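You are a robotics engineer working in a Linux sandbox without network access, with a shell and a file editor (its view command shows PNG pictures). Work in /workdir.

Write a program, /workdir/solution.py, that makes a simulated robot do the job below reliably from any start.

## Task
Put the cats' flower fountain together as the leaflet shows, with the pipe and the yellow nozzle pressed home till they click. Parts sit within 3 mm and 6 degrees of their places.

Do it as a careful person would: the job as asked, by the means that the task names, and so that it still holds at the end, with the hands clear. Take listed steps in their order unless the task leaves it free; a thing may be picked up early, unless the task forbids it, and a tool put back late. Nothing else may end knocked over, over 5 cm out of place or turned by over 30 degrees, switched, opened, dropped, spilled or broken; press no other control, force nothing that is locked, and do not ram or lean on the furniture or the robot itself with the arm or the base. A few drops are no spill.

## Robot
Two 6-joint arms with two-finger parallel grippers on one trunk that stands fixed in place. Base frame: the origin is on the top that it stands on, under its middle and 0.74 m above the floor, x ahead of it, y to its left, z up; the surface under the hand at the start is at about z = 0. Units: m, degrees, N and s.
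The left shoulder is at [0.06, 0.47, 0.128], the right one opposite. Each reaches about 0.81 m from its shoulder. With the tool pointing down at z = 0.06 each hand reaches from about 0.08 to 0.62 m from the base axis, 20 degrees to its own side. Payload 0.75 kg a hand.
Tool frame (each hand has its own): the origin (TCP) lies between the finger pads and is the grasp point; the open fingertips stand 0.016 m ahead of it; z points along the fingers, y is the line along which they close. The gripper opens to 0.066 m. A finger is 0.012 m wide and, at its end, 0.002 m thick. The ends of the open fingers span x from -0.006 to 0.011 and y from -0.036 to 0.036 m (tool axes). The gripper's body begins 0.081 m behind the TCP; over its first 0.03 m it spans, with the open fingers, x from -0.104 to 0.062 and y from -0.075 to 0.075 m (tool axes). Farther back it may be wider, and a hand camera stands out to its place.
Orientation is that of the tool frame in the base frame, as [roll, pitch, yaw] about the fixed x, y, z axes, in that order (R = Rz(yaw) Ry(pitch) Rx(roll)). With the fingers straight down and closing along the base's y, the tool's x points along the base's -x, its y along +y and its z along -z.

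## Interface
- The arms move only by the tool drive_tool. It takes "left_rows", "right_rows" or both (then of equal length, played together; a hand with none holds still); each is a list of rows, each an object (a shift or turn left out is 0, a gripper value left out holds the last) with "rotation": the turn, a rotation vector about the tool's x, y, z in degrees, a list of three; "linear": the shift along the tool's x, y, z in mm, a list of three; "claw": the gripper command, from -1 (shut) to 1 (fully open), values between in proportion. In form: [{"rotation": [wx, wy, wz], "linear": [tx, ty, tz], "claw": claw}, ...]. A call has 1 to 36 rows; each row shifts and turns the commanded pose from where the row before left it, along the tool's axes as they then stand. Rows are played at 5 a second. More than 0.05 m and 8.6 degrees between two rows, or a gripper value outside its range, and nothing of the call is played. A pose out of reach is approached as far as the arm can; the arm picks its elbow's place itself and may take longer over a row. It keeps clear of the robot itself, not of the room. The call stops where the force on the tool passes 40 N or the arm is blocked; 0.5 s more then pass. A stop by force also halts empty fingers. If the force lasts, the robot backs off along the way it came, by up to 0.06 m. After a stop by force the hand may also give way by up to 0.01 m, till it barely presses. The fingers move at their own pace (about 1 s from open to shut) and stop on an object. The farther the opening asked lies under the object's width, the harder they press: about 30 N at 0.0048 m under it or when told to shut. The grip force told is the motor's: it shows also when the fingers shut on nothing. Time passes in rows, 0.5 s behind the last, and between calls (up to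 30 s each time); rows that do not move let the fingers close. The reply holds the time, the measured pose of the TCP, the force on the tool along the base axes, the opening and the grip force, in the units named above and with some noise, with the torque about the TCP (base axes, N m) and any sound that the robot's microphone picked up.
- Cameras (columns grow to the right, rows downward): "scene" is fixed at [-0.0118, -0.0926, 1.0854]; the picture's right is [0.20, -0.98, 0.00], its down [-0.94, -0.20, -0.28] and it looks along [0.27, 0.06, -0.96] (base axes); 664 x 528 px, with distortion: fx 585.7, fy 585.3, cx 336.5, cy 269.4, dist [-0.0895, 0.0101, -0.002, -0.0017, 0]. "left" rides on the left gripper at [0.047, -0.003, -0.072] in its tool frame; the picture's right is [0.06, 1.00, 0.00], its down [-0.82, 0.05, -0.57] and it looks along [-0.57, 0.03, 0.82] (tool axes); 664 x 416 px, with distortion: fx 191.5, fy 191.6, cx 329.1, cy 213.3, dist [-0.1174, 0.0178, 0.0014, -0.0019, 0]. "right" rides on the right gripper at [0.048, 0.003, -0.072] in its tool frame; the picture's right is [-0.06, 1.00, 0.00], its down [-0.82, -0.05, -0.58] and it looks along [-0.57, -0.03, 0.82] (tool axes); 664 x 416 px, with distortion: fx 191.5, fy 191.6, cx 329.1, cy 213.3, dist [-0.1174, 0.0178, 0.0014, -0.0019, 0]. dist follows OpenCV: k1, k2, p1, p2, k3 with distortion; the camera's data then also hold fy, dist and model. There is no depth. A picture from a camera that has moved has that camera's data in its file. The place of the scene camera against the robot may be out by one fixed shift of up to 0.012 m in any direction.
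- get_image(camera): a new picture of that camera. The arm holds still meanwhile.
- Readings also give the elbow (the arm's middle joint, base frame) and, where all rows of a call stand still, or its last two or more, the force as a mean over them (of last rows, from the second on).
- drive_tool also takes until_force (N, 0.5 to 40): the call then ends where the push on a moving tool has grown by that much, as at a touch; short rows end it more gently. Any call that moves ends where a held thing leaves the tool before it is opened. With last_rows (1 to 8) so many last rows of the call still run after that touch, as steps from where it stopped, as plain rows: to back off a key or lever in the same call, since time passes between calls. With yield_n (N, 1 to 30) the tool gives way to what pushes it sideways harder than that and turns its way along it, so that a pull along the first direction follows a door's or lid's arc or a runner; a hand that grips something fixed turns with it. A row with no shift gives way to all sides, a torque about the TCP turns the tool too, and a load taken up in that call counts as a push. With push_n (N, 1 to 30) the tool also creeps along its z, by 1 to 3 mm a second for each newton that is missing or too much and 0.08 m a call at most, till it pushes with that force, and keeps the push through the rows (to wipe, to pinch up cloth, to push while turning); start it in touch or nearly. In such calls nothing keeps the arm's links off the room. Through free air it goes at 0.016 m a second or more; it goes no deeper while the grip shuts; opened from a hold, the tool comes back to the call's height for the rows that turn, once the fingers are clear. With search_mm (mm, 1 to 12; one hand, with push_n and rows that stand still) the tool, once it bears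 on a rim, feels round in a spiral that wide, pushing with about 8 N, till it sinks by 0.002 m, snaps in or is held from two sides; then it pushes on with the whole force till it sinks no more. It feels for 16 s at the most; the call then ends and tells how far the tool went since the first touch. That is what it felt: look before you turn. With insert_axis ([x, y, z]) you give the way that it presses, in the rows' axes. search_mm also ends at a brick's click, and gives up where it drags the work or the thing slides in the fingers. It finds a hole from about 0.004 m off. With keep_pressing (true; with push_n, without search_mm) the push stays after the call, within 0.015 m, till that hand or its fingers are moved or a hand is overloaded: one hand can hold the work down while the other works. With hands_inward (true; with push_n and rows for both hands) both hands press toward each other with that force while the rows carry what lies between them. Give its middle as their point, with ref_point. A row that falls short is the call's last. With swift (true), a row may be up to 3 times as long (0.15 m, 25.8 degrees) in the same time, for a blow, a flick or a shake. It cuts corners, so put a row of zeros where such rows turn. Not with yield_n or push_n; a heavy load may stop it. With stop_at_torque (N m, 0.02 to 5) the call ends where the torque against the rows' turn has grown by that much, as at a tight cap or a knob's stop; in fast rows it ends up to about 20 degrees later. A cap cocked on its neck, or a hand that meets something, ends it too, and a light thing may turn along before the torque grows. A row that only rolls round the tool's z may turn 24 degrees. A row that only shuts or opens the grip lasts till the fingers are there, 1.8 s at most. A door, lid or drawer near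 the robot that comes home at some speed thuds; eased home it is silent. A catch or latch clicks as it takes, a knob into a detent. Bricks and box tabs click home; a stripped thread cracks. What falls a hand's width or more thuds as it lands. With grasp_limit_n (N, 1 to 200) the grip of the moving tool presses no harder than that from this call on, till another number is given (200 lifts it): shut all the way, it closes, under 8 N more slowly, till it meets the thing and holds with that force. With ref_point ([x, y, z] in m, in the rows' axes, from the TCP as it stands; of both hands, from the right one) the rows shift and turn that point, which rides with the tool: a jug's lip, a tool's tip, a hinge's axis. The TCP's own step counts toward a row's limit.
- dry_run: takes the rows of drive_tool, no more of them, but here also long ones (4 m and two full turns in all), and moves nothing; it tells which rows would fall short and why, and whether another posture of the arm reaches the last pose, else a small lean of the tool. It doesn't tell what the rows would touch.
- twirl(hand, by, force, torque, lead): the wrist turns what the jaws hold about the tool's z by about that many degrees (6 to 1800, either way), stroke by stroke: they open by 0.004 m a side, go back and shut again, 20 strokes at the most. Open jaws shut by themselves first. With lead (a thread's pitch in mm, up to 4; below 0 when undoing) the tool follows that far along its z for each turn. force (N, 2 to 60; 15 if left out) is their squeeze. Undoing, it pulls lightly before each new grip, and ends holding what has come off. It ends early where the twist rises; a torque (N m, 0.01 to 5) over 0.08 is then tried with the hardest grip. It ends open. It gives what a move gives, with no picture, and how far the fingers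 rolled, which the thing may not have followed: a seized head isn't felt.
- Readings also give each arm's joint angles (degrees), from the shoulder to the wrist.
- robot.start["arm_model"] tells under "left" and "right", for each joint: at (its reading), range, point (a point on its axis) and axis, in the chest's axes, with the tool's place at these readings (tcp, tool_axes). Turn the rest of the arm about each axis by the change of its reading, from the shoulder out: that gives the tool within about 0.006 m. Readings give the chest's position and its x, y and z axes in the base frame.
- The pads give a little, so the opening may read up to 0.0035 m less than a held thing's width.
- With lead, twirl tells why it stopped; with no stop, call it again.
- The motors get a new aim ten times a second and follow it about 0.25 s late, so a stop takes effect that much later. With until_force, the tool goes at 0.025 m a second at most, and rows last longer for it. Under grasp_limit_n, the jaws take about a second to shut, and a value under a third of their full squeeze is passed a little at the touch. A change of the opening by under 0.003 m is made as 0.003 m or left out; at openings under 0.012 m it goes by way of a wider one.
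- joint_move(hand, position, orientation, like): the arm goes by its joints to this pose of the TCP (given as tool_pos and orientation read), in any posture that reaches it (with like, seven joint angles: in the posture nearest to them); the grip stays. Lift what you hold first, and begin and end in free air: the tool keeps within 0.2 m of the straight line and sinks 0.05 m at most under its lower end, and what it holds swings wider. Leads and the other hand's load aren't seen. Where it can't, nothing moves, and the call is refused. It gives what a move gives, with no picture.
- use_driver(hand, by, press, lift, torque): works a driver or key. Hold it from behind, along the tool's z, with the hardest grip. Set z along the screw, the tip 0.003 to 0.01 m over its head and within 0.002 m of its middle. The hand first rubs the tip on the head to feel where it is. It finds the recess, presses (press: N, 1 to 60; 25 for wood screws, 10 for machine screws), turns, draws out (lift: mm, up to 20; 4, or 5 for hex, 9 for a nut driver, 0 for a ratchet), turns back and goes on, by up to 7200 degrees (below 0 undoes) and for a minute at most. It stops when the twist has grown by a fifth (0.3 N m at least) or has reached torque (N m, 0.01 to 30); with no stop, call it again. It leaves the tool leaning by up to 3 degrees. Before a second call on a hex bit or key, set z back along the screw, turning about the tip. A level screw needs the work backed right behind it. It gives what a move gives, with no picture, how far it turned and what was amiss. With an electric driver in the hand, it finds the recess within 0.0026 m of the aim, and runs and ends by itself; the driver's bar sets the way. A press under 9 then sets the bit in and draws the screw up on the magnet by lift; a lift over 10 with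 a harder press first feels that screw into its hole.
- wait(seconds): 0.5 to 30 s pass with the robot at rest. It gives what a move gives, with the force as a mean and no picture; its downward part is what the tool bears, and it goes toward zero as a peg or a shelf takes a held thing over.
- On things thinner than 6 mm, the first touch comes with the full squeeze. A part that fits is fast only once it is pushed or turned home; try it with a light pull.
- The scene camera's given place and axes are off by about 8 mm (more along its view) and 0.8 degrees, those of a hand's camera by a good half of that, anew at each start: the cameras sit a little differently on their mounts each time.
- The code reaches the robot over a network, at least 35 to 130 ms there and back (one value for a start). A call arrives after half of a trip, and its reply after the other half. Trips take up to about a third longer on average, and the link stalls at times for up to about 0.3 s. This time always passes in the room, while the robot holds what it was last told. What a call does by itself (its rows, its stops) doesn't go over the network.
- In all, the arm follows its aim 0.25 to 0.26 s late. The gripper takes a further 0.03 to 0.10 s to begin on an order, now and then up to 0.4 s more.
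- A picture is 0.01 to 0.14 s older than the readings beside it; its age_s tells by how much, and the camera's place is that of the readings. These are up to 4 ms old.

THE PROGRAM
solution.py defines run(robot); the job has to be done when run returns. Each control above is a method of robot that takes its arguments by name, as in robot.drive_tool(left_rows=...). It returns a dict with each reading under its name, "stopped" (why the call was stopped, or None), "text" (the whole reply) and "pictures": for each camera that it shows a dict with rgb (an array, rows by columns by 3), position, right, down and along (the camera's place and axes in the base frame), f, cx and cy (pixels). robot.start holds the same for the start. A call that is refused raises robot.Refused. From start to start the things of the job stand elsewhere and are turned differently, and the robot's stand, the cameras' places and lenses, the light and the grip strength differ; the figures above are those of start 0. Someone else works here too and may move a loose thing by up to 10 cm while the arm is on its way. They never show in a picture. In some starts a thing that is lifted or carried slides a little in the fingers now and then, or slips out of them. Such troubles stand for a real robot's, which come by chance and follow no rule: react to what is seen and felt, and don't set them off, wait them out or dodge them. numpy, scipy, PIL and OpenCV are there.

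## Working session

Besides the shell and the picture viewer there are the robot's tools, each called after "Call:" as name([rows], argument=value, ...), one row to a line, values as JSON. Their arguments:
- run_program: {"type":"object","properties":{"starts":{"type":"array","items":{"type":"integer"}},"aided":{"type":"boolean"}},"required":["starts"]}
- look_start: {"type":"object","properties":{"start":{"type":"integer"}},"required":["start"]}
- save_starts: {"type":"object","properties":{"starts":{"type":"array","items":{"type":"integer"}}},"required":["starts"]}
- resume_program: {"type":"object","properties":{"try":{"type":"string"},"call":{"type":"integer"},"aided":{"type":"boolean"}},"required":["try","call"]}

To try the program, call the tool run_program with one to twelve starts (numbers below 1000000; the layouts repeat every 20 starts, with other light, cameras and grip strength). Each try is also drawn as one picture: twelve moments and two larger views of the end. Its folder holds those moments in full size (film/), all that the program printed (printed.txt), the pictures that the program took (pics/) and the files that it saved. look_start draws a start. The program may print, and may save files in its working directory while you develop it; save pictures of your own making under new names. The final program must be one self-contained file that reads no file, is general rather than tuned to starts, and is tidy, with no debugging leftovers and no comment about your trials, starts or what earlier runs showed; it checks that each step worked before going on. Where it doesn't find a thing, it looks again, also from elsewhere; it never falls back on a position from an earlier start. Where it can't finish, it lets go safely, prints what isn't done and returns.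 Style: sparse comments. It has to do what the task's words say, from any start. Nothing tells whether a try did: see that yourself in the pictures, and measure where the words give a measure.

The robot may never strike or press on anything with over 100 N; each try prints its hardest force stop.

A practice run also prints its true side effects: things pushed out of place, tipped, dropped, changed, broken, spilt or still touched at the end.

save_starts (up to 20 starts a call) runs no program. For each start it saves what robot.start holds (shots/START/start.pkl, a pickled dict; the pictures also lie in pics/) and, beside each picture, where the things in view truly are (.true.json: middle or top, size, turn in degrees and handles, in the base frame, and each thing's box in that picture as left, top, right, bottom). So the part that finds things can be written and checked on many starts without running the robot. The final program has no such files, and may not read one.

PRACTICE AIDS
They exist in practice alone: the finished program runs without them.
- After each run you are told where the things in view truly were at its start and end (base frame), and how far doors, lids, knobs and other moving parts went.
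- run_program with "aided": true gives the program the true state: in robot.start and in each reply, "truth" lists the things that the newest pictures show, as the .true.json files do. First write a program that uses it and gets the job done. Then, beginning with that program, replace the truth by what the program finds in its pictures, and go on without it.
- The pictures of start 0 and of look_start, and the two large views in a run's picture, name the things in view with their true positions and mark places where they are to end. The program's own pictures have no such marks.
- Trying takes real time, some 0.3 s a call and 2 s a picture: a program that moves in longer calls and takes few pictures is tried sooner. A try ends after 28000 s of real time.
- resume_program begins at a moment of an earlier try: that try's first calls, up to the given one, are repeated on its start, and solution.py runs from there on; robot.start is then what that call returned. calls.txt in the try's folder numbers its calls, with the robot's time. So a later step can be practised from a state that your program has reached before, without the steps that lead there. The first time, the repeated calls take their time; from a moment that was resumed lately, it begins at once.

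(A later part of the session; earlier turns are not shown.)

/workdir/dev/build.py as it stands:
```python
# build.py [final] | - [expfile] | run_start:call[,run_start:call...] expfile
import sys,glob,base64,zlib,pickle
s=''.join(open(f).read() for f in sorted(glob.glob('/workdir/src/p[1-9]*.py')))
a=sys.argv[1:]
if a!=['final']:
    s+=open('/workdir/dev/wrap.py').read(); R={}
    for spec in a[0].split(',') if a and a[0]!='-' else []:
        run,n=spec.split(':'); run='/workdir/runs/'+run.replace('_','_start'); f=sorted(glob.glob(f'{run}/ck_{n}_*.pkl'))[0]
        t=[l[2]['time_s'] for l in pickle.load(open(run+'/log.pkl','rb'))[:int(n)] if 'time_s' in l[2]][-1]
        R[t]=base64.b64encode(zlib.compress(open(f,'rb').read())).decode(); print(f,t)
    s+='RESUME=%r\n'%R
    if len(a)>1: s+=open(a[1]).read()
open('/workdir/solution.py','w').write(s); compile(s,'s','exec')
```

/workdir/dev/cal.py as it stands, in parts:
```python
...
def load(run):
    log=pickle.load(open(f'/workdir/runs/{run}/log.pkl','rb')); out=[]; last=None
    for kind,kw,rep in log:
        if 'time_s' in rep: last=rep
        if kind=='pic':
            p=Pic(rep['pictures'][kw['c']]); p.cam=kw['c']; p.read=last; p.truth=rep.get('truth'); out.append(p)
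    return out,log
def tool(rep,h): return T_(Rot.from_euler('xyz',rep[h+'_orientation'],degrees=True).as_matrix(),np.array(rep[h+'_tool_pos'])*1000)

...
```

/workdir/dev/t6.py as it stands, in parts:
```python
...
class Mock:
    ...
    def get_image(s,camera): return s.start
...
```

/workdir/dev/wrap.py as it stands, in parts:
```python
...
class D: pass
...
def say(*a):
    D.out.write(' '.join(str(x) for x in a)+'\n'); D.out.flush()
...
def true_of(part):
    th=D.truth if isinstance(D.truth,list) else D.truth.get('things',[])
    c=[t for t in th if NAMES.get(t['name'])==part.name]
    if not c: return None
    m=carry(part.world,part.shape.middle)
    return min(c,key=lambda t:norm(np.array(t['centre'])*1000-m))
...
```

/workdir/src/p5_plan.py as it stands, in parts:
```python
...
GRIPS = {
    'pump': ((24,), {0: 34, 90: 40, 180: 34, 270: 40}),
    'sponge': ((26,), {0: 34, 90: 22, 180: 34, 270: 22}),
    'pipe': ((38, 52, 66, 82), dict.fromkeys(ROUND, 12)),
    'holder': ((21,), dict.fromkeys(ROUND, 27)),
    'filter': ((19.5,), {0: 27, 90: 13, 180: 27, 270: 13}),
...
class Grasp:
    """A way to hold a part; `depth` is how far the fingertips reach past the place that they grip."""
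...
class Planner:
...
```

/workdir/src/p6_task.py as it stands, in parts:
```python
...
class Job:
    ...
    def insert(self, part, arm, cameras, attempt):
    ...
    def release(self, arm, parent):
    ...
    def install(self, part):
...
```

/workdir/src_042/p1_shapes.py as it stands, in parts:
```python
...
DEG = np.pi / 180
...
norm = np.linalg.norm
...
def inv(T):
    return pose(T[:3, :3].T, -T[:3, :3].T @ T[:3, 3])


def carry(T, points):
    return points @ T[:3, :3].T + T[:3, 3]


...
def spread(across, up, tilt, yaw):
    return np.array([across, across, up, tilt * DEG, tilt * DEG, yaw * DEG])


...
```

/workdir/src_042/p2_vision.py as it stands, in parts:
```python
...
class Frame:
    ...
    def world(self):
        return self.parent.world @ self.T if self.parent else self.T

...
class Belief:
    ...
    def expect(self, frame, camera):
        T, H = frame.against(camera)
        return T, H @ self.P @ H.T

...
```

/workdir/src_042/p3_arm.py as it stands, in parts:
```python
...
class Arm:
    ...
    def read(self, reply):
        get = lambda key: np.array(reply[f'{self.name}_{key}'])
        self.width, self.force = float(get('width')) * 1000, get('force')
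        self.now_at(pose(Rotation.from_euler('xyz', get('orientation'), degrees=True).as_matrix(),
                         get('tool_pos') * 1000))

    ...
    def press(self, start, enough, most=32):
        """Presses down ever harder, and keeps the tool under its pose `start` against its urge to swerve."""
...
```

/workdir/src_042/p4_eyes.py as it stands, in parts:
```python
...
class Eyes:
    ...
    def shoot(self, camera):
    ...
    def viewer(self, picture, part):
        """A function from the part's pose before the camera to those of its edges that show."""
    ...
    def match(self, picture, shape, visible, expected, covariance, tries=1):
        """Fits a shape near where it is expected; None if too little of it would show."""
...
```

```bash
cd /workdir
cat > dev/probe.py <<'P'
def run(robot):
    print('TILT', [(t['name'].split()[-1], t['tilt']) for t in robot.get_image(camera='scene')['truth'] if t.get('tilt')])
P
cat dev/noz.py; python3 dev/noz.py '0[23]*' 2>&1 | tail -130 | cut -c1-170
```

```text
# noz.py glob: the nozzle's true tilt along its way
import pickle,glob,sys,numpy as np
from scipy.spatial.transform import Rotation as R
for run in sorted(sum((glob.glob('/workdir/runs/'+g) for g in sys.argv[1:]),[])):
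    try: L=pickle.load(open(run+'/log.pkl','rb'))
    except Exception: continue
    sn=[n for n,(k,kw,r) in enumerate(L) if 'snap' in str(r.get('heard'))]
    if len(sn)<2: continue
    s=sn[-1]; r=L[s][2]
    pos={h:np.array(r[h+'_tool_pos']) for h in('left','right')}
    h='left' if 'left_rows' in L[s][1] else 'right'
    M=R.from_euler('xyz',r[h+'_orientation'],degrees=True).as_matrix()
    lean=np.degrees(np.arcsin(M[2,0])); roll=np.degrees(np.arcsin(M[2,1]))
    seq=[]
    for n,(k,kw,q) in enumerate(L):
        if k=='get_image' and n>s-32:
            for t in q.get('truth',[]):
                if t['name']=='yellow nozzle' and t['centre'][2]>0.04: seq.append(str(t['tilt']))
        if n==s: seq.append('|')
    pipe=[t['tilt'] for k,kw,q in L[s:] if k=='get_image' for t in q.get('truth',[]) if t['name']=='riser pipe']
    q=r[h+'_joint angles']
    print(run[-12:],h[0],'lean %5.1f roll %5.1f'%(lean,roll),'F %4.1f'%max(L[i][2].get(h+'_force',[0,0,0])[2] for i in range(s-4,s+1)),'q4 %4.0f q5 %4.0f q6 %4.0f'%tuple(q[4:]),'pipe',pipe[-1:] ,''.join(seq))
021_start127 l lean   3.6 roll   3.5 F 16.3 q4   -3 q5   93 q6    3 pipe [0] 1111111|2211
021_start128 l lean -16.5 roll   4.6 F 23.2 q4   -4 q5   76 q6   -4 pipe [] 0222233|3333
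021_start129 l lean -16.5 roll  -1.1 F 20.2 q4    2 q5   71 q6   -3 pipe [0] 0112222|3333
021_start130 l lean  -8.6 roll  -4.2 F 18.1 q4    2 q5   82 q6   13 pipe [0] 0111122|3333
021_start131 l lean -43.5 roll   2.2 F 17.5 q4   12 q5   41 q6  -20 pipe [0] 1101111|1111
021_start132 l lean -10.2 roll  -0.5 F 20.9 q4    0 q5   84 q6    3 pipe [0] 0111133|2222
021_start135 l lean -34.1 roll  -4.0 F 17.5 q4   -2 q5   53 q6   10 pipe [0] 0112222|3322
021_start136 l lean -18.5 roll  -3.1 F 19.4 q4   -1 q5   70 q6   14 pipe [0] 1112233|2222
021_start138 l lean -40.0 roll  -0.9 F 15.1 q4    6 q5   43 q6   -8 pipe [0] 0000022|2211
021_start139 l lean  -9.3 roll   3.4 F 18.8 q4   -4 q5   84 q6    5 pipe [0] 0112211|1111
021_start140 l lean -25.6 roll   4.2 F 21.5 q4   -3 q5   60 q6   -2 pipe [0] 0111122|2222
021_start141 l lean  -8.8 roll  -2.2 F 18.7 q4    2 q5   81 q6    3 pipe [0] 0101111|1111
022_start144 l lean -35.0 roll   4.7 F 24.4 q4   -6 q5   50 q6    1 pipe [0] 0222233|3322
022_start145 l lean -16.4 roll  -2.0 F 20.3 q4    0 q5   74 q6    6 pipe [0] 0223333|2222
022_start146 l lean   1.0 roll   2.7 F 15.8 q4   -3 q5   85 q6   -6 pipe [0] 0111111|1122
022_start147 l lean   3.4 roll   2.9 F 22.2 q4   -3 q5   92 q6    3 pipe [0] 1110011|1111
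022_start148 l lean -16.1 roll   4.9 F 24.7 q4   -4 q5   77 q6   -4 pipe [0] 0112222|3322
022_start149 l lean  -7.4 roll  -1.0 F 18.9 q4    1 q5   89 q6   -3 pipe [0] 0222222|2211
022_start150 l lean  -8.2 roll  -4.1 F 18.4 q4    2 q5   83 q6   13 pipe [0] 0111122|2222
022_start151 l lean -44.5 roll   2.1 F 18.3 q4   12 q5   38 q6  -19 pipe [0] 0000000|0000
023_start152 l lean -10.8 roll  -0.6 F 19.0 q4    0 q5   82 q6    2 pipe [0] 0111111|0000
023_start153 l lean -27.0 roll   2.0 F 22.7 q4    2 q5   59 q6   -8 pipe [0] 0222222|2211
023_start156 l lean -18.7 roll  -2.2 F 25.6 q4    3 q5   71 q6   -1 pipe [0] 1222233|3322
023_start157 l lean -27.1 roll   0.3 F 19.5 q4   -3 q5   61 q6    6 pipe [0] 1222233|2222
023_start160 l lean -25.7 roll   3.8 F 14.8 q4   -3 q5   60 q6   -2 pipe [0] 0222222|2222
024_start163 l lean -17.8 roll   2.4 F 19.2 q4   -2 q5   70 q6   -1 pipe [0] 0223344|4444
024_start164 l lean -36.3 roll   5.4 F 18.6 q4   -7 q5   47 q6    2 pipe [0] 0001111|0011
024_start166 l lean   1.2 roll   2.7 F 15.9 q4   -3 q5   85 q6   -5 pipe [0] 0222222|3333
024_start169 l lean -16.0 roll  -1.2 F 17.5 q4    2 q5   72 q6   -4 pipe [0] 0222233|3333
024_start170 l lean  -8.8 roll  -4.3 F 23.2 q4    2 q5   82 q6   12 pipe [0] 0112233|2222
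024_start171 l lean -37.2 roll   2.3 F 16.4 q4   -8 q5   52 q6   10 pipe [0] 0001111|0011
025_start173 l lean -26.8 roll   2.1 F 23.2 q4    2 q5   59 q6   -9 pipe [0] 1112222|1111
025_start174 l lean -34.6 roll   0.2 F 22.8 q4    2 q5   50 q6   -5 pipe [0] 1222222|1100
025_start175 l lean -36.8 roll  -3.9 F 24.6 q4   -3 q5   47 q6   12 pipe [0] 0000000|0000
025_start176 l lean -19.2 roll  -2.2 F 21.7 q4    3 q5   70 q6   -3 pipe [0] 1112222|3322
025_start177 l lean -28.3 roll   0.2 F 19.5 q4   -4 q5   59 q6    7 pipe [] 0111122|1111
025_start178 l lean -36.5 roll  -1.4 F 17.7 q4    6 q5   50 q6   -8 pipe [0] 1222222|2222
025_start179 l lean  -8.9 roll   3.8 F 20.1 q4   -2 q5   83 q6  -10 pipe [0] 1111122|2211
025_start180 l lean -26.4 roll   3.9 F 21.3 q4   -3 q5   60 q6   -2 pipe [0] 0222222|2211
025_start181 l lean  -9.3 roll  -2.2 F 16.3 q4    2 q5   81 q6    3 pipe [0] 0111111|2222
025_start182 l lean -15.2 roll  -4.9 F 18.9 q4    6 q5   81 q6   -5 pipe [0] 0223344|5544
025_start183 l lean -17.9 roll   2.0 F 17.3 q4   -1 q5   70 q6   -4 pipe [0] 0222233|4422
030_start172 l lean  -9.8 roll  -0.5 F 21.1 q4    0 q5   85 q6    2 pipe [0] 0111122|3333
030_start184 l lean -35.4 roll   5.4 F 17.1 q4   -6 q5   49 q6    2 pipe [0] 0112222|2222
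030_start185 l lean -16.4 roll  -2.4 F 19.1 q4    1 q5   74 q6    6 pipe [0] 0223233|4444
030_start186 l lean   1.3 roll   2.1 F 24.0 q4   -2 q5   85 q6   -6 pipe [0] 0111111|3322
030_start187 l lean   3.0 roll   3.4 F 21.2 q4   -3 q5   92 q6    3 pipe [0] 1111111|1111
030_start188 l lean -16.5 roll   4.3 F 21.7 q4   -3 q5   76 q6   -4 pipe [0] 0222222|3333
030_start189 l lean -14.8 roll  -1.4 F 13.8 q4    2 q5   74 q6   -3 pipe [0] 0223333|5555
030_start190 l lean  -8.2 roll  -4.1 F 17.5 q4    2 q5   83 q6   13 pipe [0] 0111122|3333
030_start191 l lean -44.6 roll   2.2 F 12.6 q4   11 q5   38 q6  -19 pipe [0] 0111111|0000
030_start192 l lean -10.7 roll  -0.6 F 22.0 q4    0 q5   84 q6    2 pipe [0] 0111122|5544
030_start193 l lean -28.5 roll   2.4 F 22.2 q4    2 q5   55 q6   -9 pipe [0] 0000000|1111
030_start194 l lean -34.7 roll   0.5 F 20.6 q4    2 q5   50 q6   -5 pipe [0] 0212211|1111
031_start195 l lean -36.9 roll  -3.4 F 17.1 q4   -3 q5   47 q6   11 pipe [0] 0110000|1100
031_start196 l lean -20.9 roll  -2.6 F 22.0 q4    4 q5   67 q6   -4 pipe [0] 0001111|2222
031_start197 l lean -28.8 roll   0.4 F 23.3 q4   -3 q5   58 q6    6 pipe [1] 0000011|1100
031_start198 l lean -37.4 roll  -0.9 F 19.4 q4    6 q5   48 q6   -8 pipe [0] 0000011|0000
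031_start199 l lean -10.7 roll   3.8 F 17.4 q4   -2 q5   80 q6  -11 pipe [0] 0000000|0000
031_start202 l lean -17.1 roll  -4.8 F 18.2 q4    1 q5   74 q6   12 pipe [0] 0111112|1122
031_start203 l lean -16.6 roll  -7.2 F  0.0 q4  -18 q5   87 q6  131 pipe [2] 222213|44
031_start205 l lean -18.3 roll  -2.3 F 21.3 q4    1 q5   70 q6    6 pipe [0] 1111122|1111
031_start209 l lean -19.4 roll  -0.8 F 20.1 q4    2 q5   66 q6   -4 pipe [0] 0001100|0000
031_start212 l lean -11.3 roll  -0.9 F 17.1 q4    0 q5   82 q6    2 pipe [0] 0110011|0000
033_start220 r lean -10.1 roll  -1.1 F 13.6 q4    3 q5   80 q6  -23 pipe [0] 121212121212|11
033_start221 r lean  -8.3 roll   0.0 F 12.1 q4    7 q5   80 q6  -53 pipe [] 0000000|12
033_start222 r lean  -7.8 roll   3.3 F 16.1 q4    3 q5   80 q6    4 pipe [0] 2233333|9
033_start224 r lean  -2.5 roll  -0.2 F 18.4 q4    2 q5   82 q6  -79 pipe [0] 1111111|2
033_start226 l lean  -3.1 roll   2.2 F 16.3 q4   -3 q5   82 q6    7 pipe [0] 1122222|6
033_start227 l lean  -2.3 roll   4.2 F 19.0 q4   -5 q5   90 q6   33 pipe [0] 1111111|9
033_start231 l lean -43.4 roll   2.5 F 15.7 q4    9 q5   40 q6  -17 pipe [0] 1111111|1111
033_start233 r lean  -2.4 roll   3.2 F 25.5 q4    3 q5   87 q6   -3 pipe [0] 1111111|3
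033_start235 r lean  -1.9 roll  -2.2 F 22.5 q4    0 q5   84 q6  -60 pipe [0] 0000000|1
033_start237 r lean -20.0 roll   3.3 F 16.9 q4    3 q5   65 q6   -0 pipe [0] 1111111|6
033_start238 r lean  -4.0 roll  -0.8 F 17.5 q4   -4 q5   84 q6   55 pipe [0] 1111111|5
```

```bash
cd /workdir; head -3 dev/noz2.py dev/noz3.py dev/noz4.py dev/noz5.py | cut -c1-200; grep -n "nozzle" src/p1_shapes.py src/p2_vision.py; grep -n "class Part" -A48 src/p2_vision.py src/p1_shapes.py | cut -d- -f3- | cut -c1-150; python3 dev/build.py - && echo built
```

```text
==> dev/noz2.py <==
# believed tilt of the nozzle (tool axes: pitch about closing axis, roll) before each look, and the truth's size
from snap import *
import sys

==> dev/noz3.py <==
from snap import *
ims=[]
for spec in sys.argv[1:]:

==> dev/noz4.py <==
# first in-hand look: pitch change by the fit, for several dome models
from snap import *
import sys

==> dev/noz5.py <==
import pickle,glob,sys,numpy as np
from scipy.spatial.transform import Rotation as R
for run in sorted(sum((glob.glob('/workdir/runs/'+g) for g in sys.argv[1:]),[])):
src/p1_shapes.py:1:"""Puts the flower fountain together: pump, sponge, pipe, holder, filters, cover, flower, nozzle.
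src/p1_shapes.py:272:    'nozzle': Shape([disc(10.8, (0, 14), 'tbv', 'yellow', facing=(0, 40)), disc(6.5, (0, 0), 'u', 'dark', solid=False),
src/p2_vision.py:259:class Part(Frame):
    # How far a part may have gone unnoticed, by its state; if held, in the tool's axes.
    PLAY = {'loose': spread(6, 0.5, 0.3, 5), 'put': spread(3, 4, 4, 4), 'seated': spread(0.7, 0.3, 0.7, 1),
            'held': np.array([3, 0.7, 3, 2 * DEG, 5 * DEG, 3 * DEG])}
    dropped = pressed_again = False

    def __init__(self, belief, name):
        super().__init__(belief, None, ONE, np.zeros(6))
        self.name, self.shape, self.known, self.state = name, SHAPES[name], False, 'loose'
        self.origin, self.grasp, self.shunned = None, None, []

    @property
    def root(self):
        return self.parent.root if isinstance(self.parent, Part) else self

    @property
    def there(self):
        return self.known and self.root.known

    @property
    def middle(self):
        return carry(self.world, self.shape.middle)

    def unsettle(self):
        axes = inv(self.T) @ shift(z=8) if self.state == 'held' else inv(self.world) @ shift(*self.middle)
        self.loosen(self.PLAY[self.state], axes)

    def flatten(self):
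        """Takes the part to lie flat on one of its faces, if it nearly does."""
        up = self.world[2, :3]
        face = max((rest[2, :3] for rest in self.shape.rests), key=lambda face: face @ up)
        if norm(face - up) * self.shape.size < 5:
            information = np.pad((np.eye(3) - np.outer(up, up)) / (0.3 * DEG) ** 2, (3, 0))
            self.belief.constrain(self, None, self.world @ pose(spin(np.cross(face, up)), 0), information)
built
```

Call:
run_program(starts=[327], aided=true)

```text
start 327: the program ran to its end; ended at 703 s after 451 calls; force stops 0; side effects: none; picture: runs/047_start327/film.png
truly, at the start (base frame, m): fountain basin middle [0.331, 0.057, 0.043], turned -98.0 degrees; fountain pump middle [0.226, 0.439, 0.026], turned -91.0 degrees; intake sponge middle [0.224, 0.372, 0.02], turned -91.0 degrees; filter holder middle [0.35, -0.269, 0.019], turned -87.0 degrees; carbon filter middle [0.214, -0.208, 0.017], turned 3.0 degrees; carbon filter middle [0.221, -0.344, 0.017], turned 3.0 degrees; fountain cover middle [0.357, 0.372, 0.019], turned -91.0 degrees; fountain flower middle [0.227, 0.245, 0.014], turned -91.0 degrees; riser pipe middle [0.223, 0.312, 0.054], turned -91.0 degrees; yellow nozzle middle [0.326, 0.233, 0.014], turned -91.0 degrees; flower fountain tray middle [0.306, -0.271, 0.008], turned -87.0 degrees; flower fountain tray middle [0.309, 0.345, 0.013], turned -91.0 degrees; green shorts middle [0.314, 0.662, 0.036], its own corners (two of the hem, then the upper outer ends) [[0.354, 0.71, 0.005], [0.244, 0.691, 0.005], [0.227, 0.713, 0.03], [0.357, 0.753, 0.009]], the middle of its top edge [0.229, 0.67, 0.049], 19% lying open; clothes basket middle [0.305, 0.66, 0.043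], turned -90.0 degrees
truly, at the end (base frame, m): fountain basin middle [0.331, 0.057, 0.043], turned -99.0 degrees; filter holder middle [0.332, 0.058, 0.068], turned -99.0 degrees; carbon filter middle [0.324, 0.002, 0.07], turned 81.0 degrees; carbon filter middle [0.34, 0.113, 0.07], turned 81.0 degrees; fountain cover middle [0.331, 0.057, 0.093], turned -99.0 degrees; fountain flower middle [0.331, 0.058, 0.116], turned -38.0 degrees; yellow nozzle middle [0.331, 0.057, 0.135], turned -96.0 degrees; flower fountain tray middle [0.309, 0.345, 0.013], turned -91.0 degrees; flower fountain tray middle [0.306, -0.271, 0.008], turned -87.0 degrees; green shorts middle [0.314, 0.662, 0.036], its own corners (two of the hem, then the upper outer ends) [[0.354, 0.71, 0.005], [0.244, 0.691, 0.005], [0.227, 0.713, 0.03], [0.357, 0.753, 0.009]], the middle of its top edge [0.229, 0.67, 0.049], 19% lying open; clothes basket middle [0.305, 0.66, 0.043], turned -90.0 degrees
The fountain is put together.
calls 451 t 703.0 cpu 87
```

```bash
cd /workdir && cp final_044.py solution.py; bash dev/tr.sh 047_start327 404 451 noz | cut -c1-170; sed -n 272,275p src/p1_shapes.py; cat dev/noz2.py dev/snap.py; python3 dev/noz.py '047*'
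```

```text
#404 t638.9 r 18 [265.2 -442.5 240.6] F [1.3 2.1 3.2] w41.0
#405 t641.5 l 10 [331.6 237.9 171.4] F [7.1 -6.4 1.1] w63.7
#406 t643.1 l 3 grip [331.5 238.1 171.4] F [4.7 -4.7 -0.3] w35.7
#407 LEFT noz:0.77/46/1.1(11.0 2.6 -0.4 y0.0 t0/0)
#408 t646.1 l 11 [332.6 236.4 70.7] F [0.8 -0.2 3.5] w35.7
#409 LEFT noz:0.93/46/0.8(11.1 2.5 -0.5 y0.0 t0/0)
#410 t647.8 l 5 [331.6 236.0 36.9] F [0.3 -1.0 4.4] w35.7
#411 LEFT noz:0.96/46/0.6(11.2 2.5 -0.5 y0.0 t0/0)
#412 t649.6 l 5 [332.1 235.2 25.7] F [0.3 -1.5 3.3] w35.7
#413 LEFT noz:0.91/46/2.1(11.3 2.4 -0.5 y0.0 t0/0)
#414 LEFT noz:0.93/46/1.0(11.3 2.3 -0.5 y0.0 t0/0)
#415 t651.3 l 3 grip [331.2 236.4 24.3] F [-0.3 0.6 3.5] w20.9
#416 t653.5 l 8 [332.1 236.1 49.3] F [-0.8 0.0 -5.3] w20.9
#417 LEFT noz:0.90/20/0.5(11.7 2.5 -0.4 y0.0 t0/0)
#418 t656.1 l 9 [332.5 237.4 170.3] F [1.1 -0.1 -4.2] w20.9
== plan nozzle [342.9 58.7 126.0]/-98 call 418
== put nozzle left call 418
#419 t661.1 r 17 [242.6 -55.7 264.5] F [-0.5 -7.9 -2.0] w41.0
#420 RIGHT
#421 t664.2 l 10 [337.9 57.5 169.0] F [-6.8 10.7 -3.3] w20.9
#422 LEFT noz:0.95/20/0.6(11.5 1.7 -0.2 y0.0 t0/1)
#423 RIGHT
#424 t666.2 l 3 [337.3 62.4 165.6] F [8.2 -13.3 2.6] w20.9
#425 LEFT noz:0.90/20/0.3(12.1 2.0 0.5 y0.0 t0/1)
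#426 RIGHT
#427 t668.2 l 3 [337.7 60.9 160.9] F [0.2 -1.0 4.0] w20.9
#428 LEFT noz:0.95/19/0.2(12.2 2.5 -0.4 y0.0 t1/1)
#429 RIGHT
== align nozzle left 12.5 call 429
#430 t671.1 l 8 [337.8 61.8 158.9] F [4.9 -9.6 3.3] w20.9
 miss [0.5 1.4 1.5]
#431 t673.3 l 8 [337.7 60.4 153.6] F [8.1 -12.6 2.2] w20.9
 miss [0.4 -0.0 -3.8]
== insert nozzle left [left,right] 0 call 431
#432 t674.9 l 5 [337.7 60.8 152.6] F [8.3 -10.4 4.4] w20.9
#433 t676.7 l 6 [337.9 60.1 151.5] F [5.2 -7.7 9.8] w20.9
#434 t678.1 l 4 [337.2 60.9 151.3] F [-0.2 0.4 5.3] w20.9
#435 t679.5 l 4 [336.9 61.7 151.3] F [-0.8 1.3 6.2] w20.9
#436 t680.8 l 4 [336.9 61.8 151.0] F [-2.9 5.0 8.5] w20.9
#437 t682.2 l 4 [337.4 61.1 150.5] F [2.9 -4.8 14.9] w20.9
#438 t683.6 l 4 [337.2 61.2 150.0] F [-1.7 3.2 14.8] w20.9
#439 t685.0 l 4 [337.6 60.8 149.3] F [-3.9 6.6 17.4] w20.9
#440 t686.3 l 4 [338.0 60.3 148.3] F [1.9 -1.4 21.9] w20.9
#441 t687.7 l 4 [338.0 60.0 142.6] F [1.4 -1.7 22.1] w20.8 HEARD snap
#442 t689.1 l 4 [337.7 60.1 142.9] F [-5.4 7.4 -5.4] w20.8
#443 LEFT
#444 RIGHT
== insert -> True
== release left basin call 444
#445 t690.9 l 4 [337.7 60.2 143.1] F [-3.0 3.8 -3.8] w20.8
#446 t692.2 l 3 grip [338.0 60.7 143.2] F [-1.1 -0.1 -0.7] w35.7
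#447 t694.4 l 8 [338.5 59.6 175.1] F [-7.4 12.0 -4.5] w35.7
#448 LEFT noz:0.97/31/1.1(12.1 1.8 -1.0 y0.0 t2/5)
#449 LEFT noz:0.97/31/0.3(12.1 1.8 -0.9 y0.0 t2/5)
== seated nozzle [pic,pic] call 449
 astray nozzle False [-0.2 0.4 -0.6] tilt 1.8 basin (11.8 1.8 -0.5 y0.8 t0/0) cover [-0.2 0.4 78.9]
== seated -> True
== advance -> True
#450 t699.0 l 17 [262.5 440.2 235.6] F [5.4 -2.5 2.2] w35.7
#451 t703.0 r 17 [267.5 -441.1 242.8] F [-4.8 0.5 -6.5] w41.0
    'nozzle': Shape([disc(10.8, (0, 14), 'tbv', 'yellow', facing=(0, 40)), disc(6.5, (0, 0), 'u', 'dark', solid=False),
                     disc(9.3, (14, 15.8), 't', 'yellow', facing=(40, 65)),
                     disc(5.5, (14, 17.5), 't', 'yellow', facing=(65, 90))],
                    'yellow', (10, 7), 0, 2, falls=(Y, -Z, (0, 0.87, -0.5))),
# believed tilt of the nozzle (tool axes: pitch about closing axis, roll) before each look, and the truth's size
from snap import *
import sys
for run in sorted(sum((glob.glob('/workdir/runs/'+g) for g in sys.argv[1:]),[])):
    L=pickle.load(open(run+'/log.pkl','rb'))
    sn=[n for n,(k,kw,r) in enumerate(L) if 'snap' in str(r.get('heard'))]
    if len(sn)<2: continue
    out=[]
    for n in numbers(os.path.basename(run),'s'):
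        if n<sn[-1]-32: continue
        e,cam,w=get(run,n,'s'); p=e.parts[9]
        if p.state!='held': continue
        arm=[a for a in e.arms if a.load is p][0]
        if cam is not arm.camera: continue
        def vec():
            y=arm.tool.world[:3,1].copy(); y[2]=0; y/=norm(y); x=np.cross(y,Z)
            a=p.world[:3,2]; return '%4.1f,%4.1f'%(a@x/DEG,a@y/DEG)
        b=vec(); e.look(cam,*w); t=[t['tilt'] for t in e.truth if t['name']=='yellow nozzle']
        out.append('%s>%s T%s'%(b,vec(),t[0] if t else '?'))
    print(run[-3:],' | '.join(out))
from lib import *
import zlib,io,os
class Mock:
    def get_image(s,camera): return s.rep
def loads(f,robot=None):
    class U(pickle.Unpickler):
        def persistent_load(s,i): return robot if i[0]=='robot' else globals()[i[1]] if i[0]=='cls' else SHAPES[i[1]]
    b=open(f,'rb').read()
    return U(io.BytesIO(b if 'ck_' in f else zlib.decompress(b))).load()
LOG={}; PICS={}
def get(run,n,kind='t'):
    run=run if run[0]=='/' else '/workdir/runs/'+run
    if run not in LOG:
        LOG[run]=pickle.load(open(run+'/log.pkl','rb'))
        fs=sorted((f for f in glob.glob(run+'/pics/*.png') if '/000_' not in f),key=lambda f:int(os.path.basename(f).split('_')[0]))
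        PICS[run]=dict(zip([i+1 for i,l in enumerate(LOG[run]) if l[0]=='get_image'],fs))
    r=Mock(); e,cam,extra=loads(f'{run}/{kind}{n:04d}.pkl',r); log=LOG[run]
    k,kw,rep=log[n-1] if not isinstance(log,dict) else log[n]
    shot=dict(rep['pictures'][cam.name]); shot['rgb']=cv2.imread(PICS[run][n])[...,::-1]
    r.rep={'pictures':{cam.name:shot}}; e.truth=rep.get('truth',[])
    return e,cam,extra
def numbers(run,kind='t'): return sorted(int(f[-8:-4]) for f in glob.glob(f'/workdir/runs/{run}/{kind}[0-9]*.pkl'))
def labels(sh):
    lab={}
    for bi,bl in enumerate(sh.blocks):
        ks=bl.kinds
        for k in ks:
            bl.kinds=k
            for r_ in bl.edges(sh.pitch): lab[r_[:13].round(2).tobytes()]='%d%s'%(bi,k)
        bl.kinds=ks
    return lab
047_start327 l lean   4.1 roll   3.1 F 22.1 q4   -3 q5   93 q6    3 pipe [0] 0111111|5555
```

```bash
cd /workdir && cat dev/x_install.py; sed -n '120,200p' dev/wrap.py | cut -c1-220; ls runs/047_start327/ck_4[0-9][0-9]*
```

```text
def resumed(job,part,*a):
    job.install(part); job.withdraw()
    if D.rng.random()<DROPS.get(part.name,0) and not part.dropped: D.fall=D.rng.uniform(20,130) if D.rng.random()<.7 else D.rng.uniform(0.1,1)**0.7*(norm((part.world-s.seat(part))[:2,3])+230)
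def follow(s,path,**k):
    if s.load and getattr(D,'fall',None):
        pts=np.array([s.joints.forward(q)[0][:3,3] for q in [s.joints.q]+list(path)]); L=np.cumsum(norm(np.diff(pts,axis=0),axis=1))
        if L[-1]>D.fall:
            i=int(np.searchsorted(L,D.fall)); D.fall=None; D.openat=(max(0,min(i,len(path)-1)-1),(s.width+8)/33-1); say('== INJECT DROP',s.load.name)
            r=_follow(s,path[:i+2],**k); s.grip(0); return dict(r,stopped='stopped: the held thing left the tool')
        D.fall-=L[-1]
    return _follow(s,path,**k)
_drive=Arm.drive
def drive(s,rows,**k):
    if getattr(D,'openat',None):
        i,c=D.openat; D.openat=None; rows=list(rows); i=min(i,len(rows)-1); rows[i]=dict(rows[i],claw=min(1,c))
    return _drive(s,rows,**k)
Arm.follow,Job.hold,Arm.drive=follow,hold,drive
_work=Job.work
def work(s):
    try: _work(s)
    except Trouble: raise
    except Exception:
        say(traceback.format_exc()); raise
Job.work=work
_run=run
def run(robot):
    D.out=open('trace.txt','w'); r=Proxy(robot); D.rng=np.random.default_rng(int(abs(robot.start['left_force'][0]*1000+robot.start['right_tool_pos'][0]*1e6+robot.start['left_tool_pos'][1]*1e7)))
    try:
        if RESUME:
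            job,a,D.n=loads(zlib.decompress(base64.b64decode(RESUME[min(RESUME,key=lambda t:abs(t-robot.start.get("time_s",0)))])),r); job.on_reply(robot.start) if 'time_s' in robot.start else 0; resumed(job,*a)
        else: _run(r)
    except Exception:
        say(traceback.format_exc()); print(traceback.format_exc()[-500:])
    finally:
        pickle.dump(D.log,open('log.pkl','wb')); print('calls',D.n,'t',D.t,'cpu %.0f'%(time.process_time()-D.tic))
runs/047_start327/ck_403_advance.pkl
runs/047_start327/ck_418_put.pkl
runs/047_start327/ck_431_insert.pkl
```

```bash
cd /workdir && cat > dev/x_flex.py <<'P'
# looks after each step of the nozzle's press: hand pose by readings and by the cover's picture
def peek(job,arm,part,base):
    p=job.eyes.shoot(arm.camera); cover=job.cover; e=job.eyes
    expected,_=job.belief.expect(cover,arm.camera)
    f=e.match(p,cover.shape,e.viewer(p,cover),expected,np.diag(spread(4,4,2,2)**2),2)
    seen=cover.world@inv(f.pose)@inv(arm.camera.T); read=arm.tool.world
    r=(part.world[:3,3]-arm.joints.shoulder)*(1,1,0); r/=norm(r); A=np.array([r,np.cross(Z,r),Z])
    g=carry(part.T,12*Z)
    if not base: base+=[seen,read]; say('tool x',A@read[:3,0],'y',A@read[:3,1])
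    d=lambda T,B: np.append(A@(carry(T,g)-carry(B,g)),A@Rotation.from_matrix(T[:3,:3]@B[:3,:3].T).as_rotvec()/DEG)
    t=true_of(part)
    say('PEEK F',A@arm.force,'read',d(read,base[1]),'seen',d(seen,base[0]),'q%.2f/%d'%(f.quality,f.count),'tilt',t['tilt'],t['centre'],job.clicks)
def resumed(job,part,arm,cameras,attempt):
    base=[]; peek(job,arm,part,base); _steer=Arm.steer
    def steer(s,aims):
        r=_steer(s,aims); peek(job,arm,part,base); return r
    Arm.steer=steer
    job.insert(part,arm,cameras,attempt); Arm.steer=_steer
    job.release(arm,job.basin); print('TILT',true_of(part)['tilt'])
P
python3 dev/build.py 047_327:431 dev/x_flex.py
```

```text
/workdir/runs/047_start327/ck_431_insert.pkl 673.3
```

Call:
resume_program(try="047_start327", call=431, aided=true)

```text
start 327: the program ran to its end; ended at 701 s after 30 calls; force stops 0; side effects: none; picture: runs/048_start327/film.png
truly, at the start (base frame, m): fountain basin middle [0.331, 0.057, 0.043], turned -98.0 degrees; fountain pump middle [0.226, 0.439, 0.026], turned -91.0 degrees; intake sponge middle [0.224, 0.372, 0.02], turned -91.0 degrees; filter holder middle [0.35, -0.269, 0.019], turned -87.0 degrees; carbon filter middle [0.214, -0.208, 0.017], turned 3.0 degrees; carbon filter middle [0.221, -0.344, 0.017], turned 3.0 degrees; fountain cover middle [0.357, 0.372, 0.019], turned -91.0 degrees; fountain flower middle [0.227, 0.245, 0.014], turned -91.0 degrees; riser pipe middle [0.223, 0.312, 0.054], turned -91.0 degrees; yellow nozzle middle [0.326, 0.233, 0.014], turned -91.0 degrees; flower fountain tray middle [0.306, -0.271, 0.008], turned -87.0 degrees; flower fountain tray middle [0.309, 0.345, 0.013], turned -91.0 degrees; green shorts middle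 [0.314, 0.662, 0.036], its own corners (two of the hem, then the upper outer ends) [[0.354, 0.71, 0.005], [0.244, 0.691, 0.005], [0.227, 0.713, 0.03], [0.357, 0.753, 0.009]], the middle of its top edge [0.229, 0.67, 0.049], 19% lying open; clothes basket middle [0.305, 0.66, 0.043], turned -90.0 degrees
truly, at the end (base frame, m): fountain basin middle [0.331, 0.057, 0.043], turned -99.0 degrees; filter holder middle [0.332, 0.058, 0.068], turned -99.0 degrees; carbon filter middle [0.323, 0.002, 0.07], turned 81.0 degrees; carbon filter middle [0.34, 0.113, 0.07], turned 81.0 degrees; fountain cover middle [0.331, 0.057, 0.093], turned -99.0 degrees; fountain flower middle [0.331, 0.058, 0.116], turned -38.0 degrees; yellow nozzle middle [0.331, 0.057, 0.135], turned -96.0 degrees; flower fountain leaflet middle [0.575, 0.06, 0.133], turned -90.0 degrees; flower fountain tray middle [0.309, 0.345, 0.013], turned -91.0 degrees; flower fountain tray middle [0.306, -0.271, 0.008], turned -87.0 degrees
TILT 4
calls 461 t 700.6 cpu 7
```

```bash
cd /workdir && cp final_044.py solution.py; grep -h "PEEK\|tool x" runs/048_*/trace.txt | tr -s ' '
```

```text
tool x [-1.0 -0.0 0.0] y [-0.0 1.0 -0.0]
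PEEK F [15.3 -0.9 2.7] read [ 0.0 0.0 0.0 0.0 0.0 0.0] seen [ 0.0 0.0 0.0 0.0 0.0 0.0] q0.97/153 tilt 2 [0.331, 0.057, 0.143] 1
PEEK F [13.8 -0.2 4.1] read [-0.0 0.2 -0.9 0.1 -0.4 -0.1] seen [-0.3 0.0 -0.8 0.2 -0.5 -0.1] q0.97/152 tilt 1 [0.331, 0.057, 0.143] 1
PEEK F [ 10.3 0.5 10.8] read [ 0.7 0.2 -2.3 0.3 -0.9 -0.1] seen [ 0.5 0.1 -2.4 0.3 -0.9 -0.1] q0.99/152 tilt 1 [0.332, 0.057, 0.141] 1
PEEK F [-9.1 0.2 2.3] read [-1.8 -0.0 -2.4 0.2 -0.1 -0.2] seen [-1.4 -0.1 -2.4 0.2 -0.2 -0.1] q0.99/149 tilt 2 [0.33, 0.058, 0.141] 1
PEEK F [-2.5 -0.1 7.3] read [-1.8 -0.1 -2.5 0.0 -0.1 -0.1] seen [-1.3 -0.2 -2.5 0.0 -0.1 -0.1] q0.99/149 tilt 2 [0.33, 0.058, 0.141] 1
PEEK F [-6.7 0.3 8.7] read [-1.6 -0.3 -2.7 0.1 0.1 -0.1] seen [-1.1 -0.2 -2.7 0.0 0.1 -0.1] q0.99/149 tilt 2 [0.33, 0.058, 0.141] 1
PEEK F [-0.4 0.3 12.6] read [-0.5 0.1 -3.0 0.1 -0.1 -0.1] seen [-0.4 -0.2 -3.2 -0.0 -0.3 -0.1] q0.97/150 tilt 2 [0.331, 0.057, 0.14] 1
PEEK F [-3.8 0.7 14.4] read [-0.5 0.2 -4.0 0.2 -0.1 -0.1] seen [-0.1 0.1 -3.9 0.2 -0.2 -0.1] q0.97/149 tilt 2 [0.331, 0.057, 0.139] 1
PEEK F [ 2.6 -0.7 20.8] read [ 0.0 0.0 -4.5 0.1 -0.2 -0.1] seen [ 0.3 -0.1 -4.3 0.1 -0.5 -0.1] q0.95/149 tilt 2 [0.331, 0.057, 0.139] 1
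PEEK F [ 2.3 0.6 21.4] read [ 0.6 -0.0 -5.8 0.2 -0.3 -0.1] seen [ 1.1 -0.1 -6.0 0.1 -0.3 -0.1] q0.99/149 tilt 4 [0.331, 0.057, 0.139] 1
PEEK F [ 1.3 -0.4 21.6] read [ 0.2 0.0 -11.6 0.1 0.3 -0.1] seen [ 1.0 -0.2 -11.6 0.1 0.3 -0.1] q0.99/141 tilt 4 [0.331, 0.057, 0.135] 2
PEEK F [ 5.5 -0.7 1.4] read [ 0.4 0.1 -11.6 0.1 0.2 -0.1] seen [ 1.2 -0.1 -11.5 0.2 0.3 -0.1] q0.99/142 tilt 4 [0.331, 0.057, 0.135] 2
```

```bash
cd /workdir
cat > dev/noz6.py <<'P'
import pickle,glob,sys,numpy as np
from scipy.spatial.transform import Rotation as R
rows=[]
for run in sorted(sum((glob.glob('/workdir/runs/'+g) for g in sys.argv[1:]),[])):
    try: L=pickle.load(open(run+'/log.pkl','rb'))
    except Exception: continue
    sn=[n for n,(k,kw,r) in enumerate(L) if 'snap' in str(r.get('heard'))]
    if len(sn)<2: continue
    s=sn[-1]; r=L[s][2]
    if 'left_rows' not in L[s][1] or r['left_width']<.015: continue
    M=R.from_euler('xyz',r['left_orientation'],degrees=True).as_matrix(); lean=np.degrees(np.arcsin(M[2,0]))
    P=lambda i:np.array(L[i][2]['left_tool_pos'])*1e3
    u=(P(s)-[60,470,0])*[1,1,0]; d=np.linalg.norm(u); u/=d
    a=s
    while L[a-1][0]=='drive_tool' and len(L[a-1][1].get('left_rows',[]))<=6: a-=1
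    T=[(n,t['tilt']) for n,(k,kw,q) in enumerate(L) if k=='get_image' and n>s-32 for t in q.get('truth',[]) if t['name']=='yellow nozzle']
    pre=[t for n,t in T if n<a][-1]; post=T[-1][1]
    rad=[(P(i)-P(a-1))@u for i in range(a,s+1)]; F=[L[i][2]['left_force'][2] for i in range(a,s+1)]
    rows.append((lean,'%s lean%4.0f d%3.0f G%2.0f F%2.0f %d>%d dz%5.1f rad '%(run[-3:],lean,d,r['left_grasp_force'],max(F),pre,post,(P(s)-P(a-1))[2])+' '.join('%.1f'%x for x in rad[-6:])))
for l,t in sorted(rows)[::1]: print(t)
P
python3 dev/noz6.py '025*' '030*' '031*' '047*'
```

```text
Traceback (most recent call last):
  File "/workdir/dev/noz6.py", line 18, in <module>
    rad=[(P(i)-P(a-1))@u for i in range(a,s+1)]; F=[L[i][2]['left_force'][2] for i in range(a,s+1)]
               ~^^^^^
  File "/workdir/dev/noz6.py", line 12, in <lambda>
    P=lambda i:np.array(L[i][2]['left_tool_pos'])*1e3
                        ~~~~~~~^^^^^^^^^^^^^^^^^
KeyError: 'left_tool_pos'
```

```bash
cd /workdir && sed -i "s/while L\[a-1\]\[0\]=='drive_tool' and len/while L[a-2][0]=='drive_tool' and len/" dev/noz6.py && python3 dev/noz6.py '025*' '030*' '031*' '047*'
```

```text
Traceback (most recent call last):
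  File "/workdir/dev/noz6.py", line 18, in <module>
    rad=[(P(i)-P(a-1))@u for i in range(a,s+1)]; F=[L[i][2]['left_force'][2] for i in range(a,s+1)]
          ~^^^
  File "/workdir/dev/noz6.py", line 12, in <lambda>
    P=lambda i:np.array(L[i][2]['left_tool_pos'])*1e3
                        ~~~~~~~^^^^^^^^^^^^^^^^^
KeyError: 'left_tool_pos'
```

```bash
cd /workdir && sed -i "s/while L\[a-2\]\[0\]=='drive_tool' and len/while L[a-2][0]==L[a-1][0]=='drive_tool' and len/; s/^    T=\[(n/    if L[a-1][0]!='drive_tool': continue\n    T=[(n/" dev/noz6.py && python3 dev/noz6.py '025*' '030*' '031*' '047*'
```

```text
191 lean -45 d667 G33 F13 1>0 dz-11.7 rad 1.1 1.8 -1.3 -0.3 -0.6 -0.1
198 lean -37 d649 G30 F19 1>0 dz -6.7 rad -5.0 -4.7 -3.2 -2.1 -1.7 -1.7
195 lean -37 d646 G33 F17 0>0 dz -7.3 rad -3.6 -2.7 -0.4 -0.3 -0.6
175 lean -37 d646 G28 F25 0>0 dz -6.9 rad -2.8 -1.6 -1.4 -1.5 -1.2 -0.9
178 lean -36 d651 G33 F18 2>2 dz -5.6 rad -5.2 -3.8 -3.3 -2.8 -2.0
184 lean -35 d638 G23 F17 2>2 dz -5.6 rad -4.7 -4.5 -2.5 -2.1 -2.3
194 lean -35 d636 G31 F21 1>1 dz -6.4 rad -4.4 -3.4 -2.5 -2.4 -1.8 -1.5
174 lean -35 d633 G30 F23 2>0 dz -9.2 rad -1.7 -2.3 -2.2 -1.6 -1.2 -0.8
197 lean -29 d618 G24 F23 1>0 dz -6.9 rad -1.5 -0.5 0.3 1.1 1.1 1.6
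193 lean -28 d604 G33 F22 0>1 dz -5.7 rad -5.2 -5.0 -2.6 -3.0 -2.0 -1.8
177 lean -28 d616 G28 F20 2>1 dz -6.3 rad -3.7 -3.7 -3.6 -3.8 -3.6 -2.9
173 lean -27 d604 G33 F23 2>1 dz -6.2 rad -4.3 -2.8 -1.6 -1.8 -1.4 -1.2
180 lean -26 d608 G33 F21 2>1 dz -6.5 rad -3.2 -1.9 -1.3 -1.1 -1.1 -1.2
196 lean -21 d581 G28 F22 1>2 dz -6.3 rad -3.4 -1.5 -0.4 0.2 0.8 0.5
209 lean -19 d564 G32 F20 0>0 dz -7.0 rad -5.6 -4.4 -2.7 -2.2 -2.4 -1.9
176 lean -19 d582 G33 F22 2>2 dz -8.7 rad -0.9 -0.2 0.3 0.9 1.1 1.4
205 lean -18 d582 G34 F21 2>1 dz -7.4 rad -3.1 -2.4 -3.0 -2.1 -2.2 -3.0
183 lean -18 d575 G27 F17 3>2 dz -6.1 rad -3.4 -2.5 -1.4 -0.8 -0.6 0.1
202 lean -17 d594 G26 F18 2>2 dz -6.3 rad -3.3 -1.7 0.3 0.7 0.3 -0.4
188 lean -16 d592 G33 F22 2>3 dz -5.6 rad -4.1 -4.0 -2.6 -1.4 -1.9 -1.2
185 lean -16 d583 G33 F19 3>4 dz-11.3 rad 2.2 -1.8 0.2 0.3 -0.4 0.4
182 lean -15 d594 G33 F19 4>4 dz -5.6 rad -4.7 -4.5 -2.7 -2.4 -1.2 -1.4
189 lean -15 d565 G33 F14 3>5 dz -5.0 rad -4.0 -3.6 -1.8 -1.4 -1.9
212 lean -11 d572 G32 F17 1>0 dz -6.7 rad -4.2 -2.2 -1.5 -1.4 -0.9
192 lean -11 d575 G30 F22 2>4 dz -6.6 rad -3.6 -1.5 0.2 0.4 1.4 1.8
199 lean -11 d564 G33 F17 0>0 dz -6.0 rad -4.6 -4.4 -3.9 -1.8 -2.0
172 lean -10 d572 G28 F21 2>3 dz-12.9 rad -2.4 -2.4 -1.4 -0.5 0.6 0.5
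181 lean  -9 d549 G33 F16 1>2 dz -5.5 rad -4.9 -3.0 -1.1 -1.4 -1.3
179 lean  -9 d564 G33 F20 2>1 dz -5.3 rad -4.3 -4.3 -4.1 -3.0 -1.9
190 lean  -8 d552 G33 F18 2>3 dz -5.6 rad -4.6 -4.5 -3.5 -3.5 -2.5
186 lean   1 d474 G27 F24 1>2 dz-12.7 rad -0.2 -0.3 0.6 -0.1 1.2 1.1
187 lean   3 d496 G33 F21 1>1 dz-11.8 rad -0.5 0.2 0.4 1.0 1.3 1.1
327 lean   4 d495 G24 F22 1>5 dz-11.0 rad -1.6 -0.7 -0.9 -0.4 0.3 0.5
```

```bash
cd /workdir && cat > dev/x_var.tpl <<'P'
VAR=%s
GRIPS['nozzle']=((VAR.get('h',12),),GRIPS['nozzle'][1])
_cost=Planner.cost
def cost(s,arm,part,g,place):
    c=_cost(s,arm,part,g,place)
    if part.name=='nozzle' and place[2,3]>100 and c<np.inf:
        r=(place[:3,3]-arm.joints.shoulder)*(1,1,0); a=abs((place@g.T)[:3,1]@r/norm(r))
        if g.lean!=VAR.get('lean',0) or (a<.97 if VAR.get('radial') else a>.3): return np.inf
    return c
Planner.cost=cost
if 'sq' in VAR:
    _gi=Grasp.__init__
    def gi(s,part,*a): _gi(s,part,*a); s.squeeze=VAR['sq']
    Grasp.__init__=gi
_push,_again=Job.push,Job.press_again
def push(s,p): print('push',true_of(p)['tilt']); return _push(s,p)
def again(s,p): print('again',true_of(p)['tilt']); return _again(s,p)
Job.push,Job.press_again=push,again
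def resumed(job,part,*a):
    time.sleep(VAR.get('t',0)); job.install(part); print(VAR,'TILT',true_of(part)['tilt'],'Fmax',max(r.get('left_force',[0]*3)[2] for k,kw,r in D.log))
P
cat > dev/var.sh <<'P'
#!/bin/bash
cd /workdir; python3 -c "import sys; open('dev/x_var.py','w').write(open('dev/x_var.tpl').read()%sys.argv[1])" "dict($2)"; python3 dev/build.py $1 dev/x_var.py >/dev/null
P
bash dev/var.sh 047_327:403 "radial=1,sq=22"
```

```text
(no output)
```

Call:
resume_program(try="047_start327", call=403, aided=true)

```text
start 327: the program ran to its end; ended at 699 s after 47 calls; force stops 0; side effects: none; picture: runs/049_start327/film.png
truly, at the start (base frame, m): fountain basin middle [0.331, 0.057, 0.043], turned -98.0 degrees; fountain pump middle [0.226, 0.439, 0.026], turned -91.0 degrees; intake sponge middle [0.224, 0.372, 0.02], turned -91.0 degrees; filter holder middle [0.35, -0.269, 0.019], turned -87.0 degrees; carbon filter middle [0.214, -0.208, 0.017], turned 3.0 degrees; carbon filter middle [0.221, -0.344, 0.017], turned 3.0 degrees; fountain cover middle [0.357, 0.372, 0.019], turned -91.0 degrees; fountain flower middle [0.227, 0.245, 0.014], turned -91.0 degrees; riser pipe middle [0.223, 0.312, 0.054], turned -91.0 degrees; yellow nozzle middle [0.326, 0.233, 0.014], turned -91.0 degrees; flower fountain tray middle [0.306, -0.271, 0.008], turned -87.0 degrees; flower fountain tray middle [0.309, 0.345, 0.013], turned -91.0 degrees; green shorts middle [0.314, 0.662, 0.036], its own corners (two of the hem, then the upper outer ends) [[0.354, 0.71, 0.005], [0.244, 0.691, 0.005], [0.227, 0.713, 0.03], [0.357, 0.753, 0.009]], the middle of its top edge [0.229, 0.67, 0.049], 19% lying open; clothes basket middle [0.305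, 0.66, 0.043], turned -90.0 degrees
truly, at the end (base frame, m): fountain basin middle [0.331, 0.057, 0.043], turned -99.0 degrees; filter holder middle [0.332, 0.057, 0.068], turned -99.0 degrees; carbon filter middle [0.324, 0.002, 0.07], turned 81.0 degrees; carbon filter middle [0.34, 0.113, 0.07], turned 81.0 degrees; fountain cover middle [0.331, 0.057, 0.093], turned -99.0 degrees; fountain flower middle [0.332, 0.056, 0.116], turned -38.0 degrees; yellow nozzle middle [0.331, 0.056, 0.135], turned -21.0 degrees; flower fountain leaflet middle [0.575, 0.06, 0.133], turned -90.0 degrees; flower fountain tray middle [0.306, -0.271, 0.008], turned -87.0 degrees; flower fountain tray middle [0.309, 0.345, 0.013], turned -91.0 degrees
{'radial': 1, 'sq': 22} TILT 2 Fmax 21.8
calls 450 t 699.0 cpu 7
```

```bash
cd /workdir && bash dev/var.sh 047_327:403 "lean=30,sq=22"
```

```text
(no output)
```

Call:
resume_program(try="047_start327", call=403, aided=true)

```text
start 327: the program ran to its end; ended at 707 s after 49 calls; force stops 0; side effects: none; picture: runs/050_start327/film.png
truly, at the start (base frame, m): fountain basin middle [0.331, 0.057, 0.043], turned -98.0 degrees; fountain pump middle [0.226, 0.439, 0.026], turned -91.0 degrees; intake sponge middle [0.224, 0.372, 0.02], turned -91.0 degrees; filter holder middle [0.35, -0.269, 0.019], turned -87.0 degrees; carbon filter middle [0.214, -0.208, 0.017], turned 3.0 degrees; carbon filter middle [0.221, -0.344, 0.017], turned 3.0 degrees; fountain cover middle [0.357, 0.372, 0.019], turned -91.0 degrees; fountain flower middle [0.227, 0.245, 0.014], turned -91.0 degrees; riser pipe middle [0.223, 0.312, 0.054], turned -91.0 degrees; yellow nozzle middle [0.326, 0.233, 0.014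], turned -91.0 degrees; flower fountain tray middle [0.306, -0.271, 0.008], turned -87.0 degrees; flower fountain tray middle [0.309, 0.345, 0.013], turned -91.0 degrees; green shorts middle [0.314, 0.662, 0.036], its own corners (two of the hem, then the upper outer ends) [[0.354, 0.71, 0.005], [0.244, 0.691, 0.005], [0.227, 0.713, 0.03], [0.357, 0.753, 0.009]], the middle of its top edge [0.229, 0.67, 0.049], 19% lying open; clothes basket middle [0.305, 0.66, 0.043], turned -90.0 degrees
truly, at the end (base frame, m): fountain basin middle [0.331, 0.057, 0.043], turned -99.0 degrees; carbon filter middle [0.323, 0.002, 0.07], turned 81.0 degrees; carbon filter middle [0.34, 0.113, 0.07], turned 81.0 degrees; fountain cover middle [0.331, 0.057, 0.093], turned -98.0 degrees; fountain flower middle [0.331, 0.057, 0.116], turned -38.0 degrees; yellow nozzle middle [0.331, 0.057, 0.135], turned -3.0 degrees; flower fountain leaflet middle [0.575, 0.06, 0.133], turned -90.0 degrees; flower fountain tray middle [0.306, -0.271, 0.008], turned -87.0 degrees; flower fountain tray middle [0.309, 0.345, 0.013], turned -91.0 degrees
{'lean': 30, 'sq': 22} TILT 1 Fmax 19.0
calls 452 t 706.9 cpu 7
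```

```bash
cd /workdir && bash dev/var.sh 047_327:403 "sq=22"
```

```text
(no output)
```

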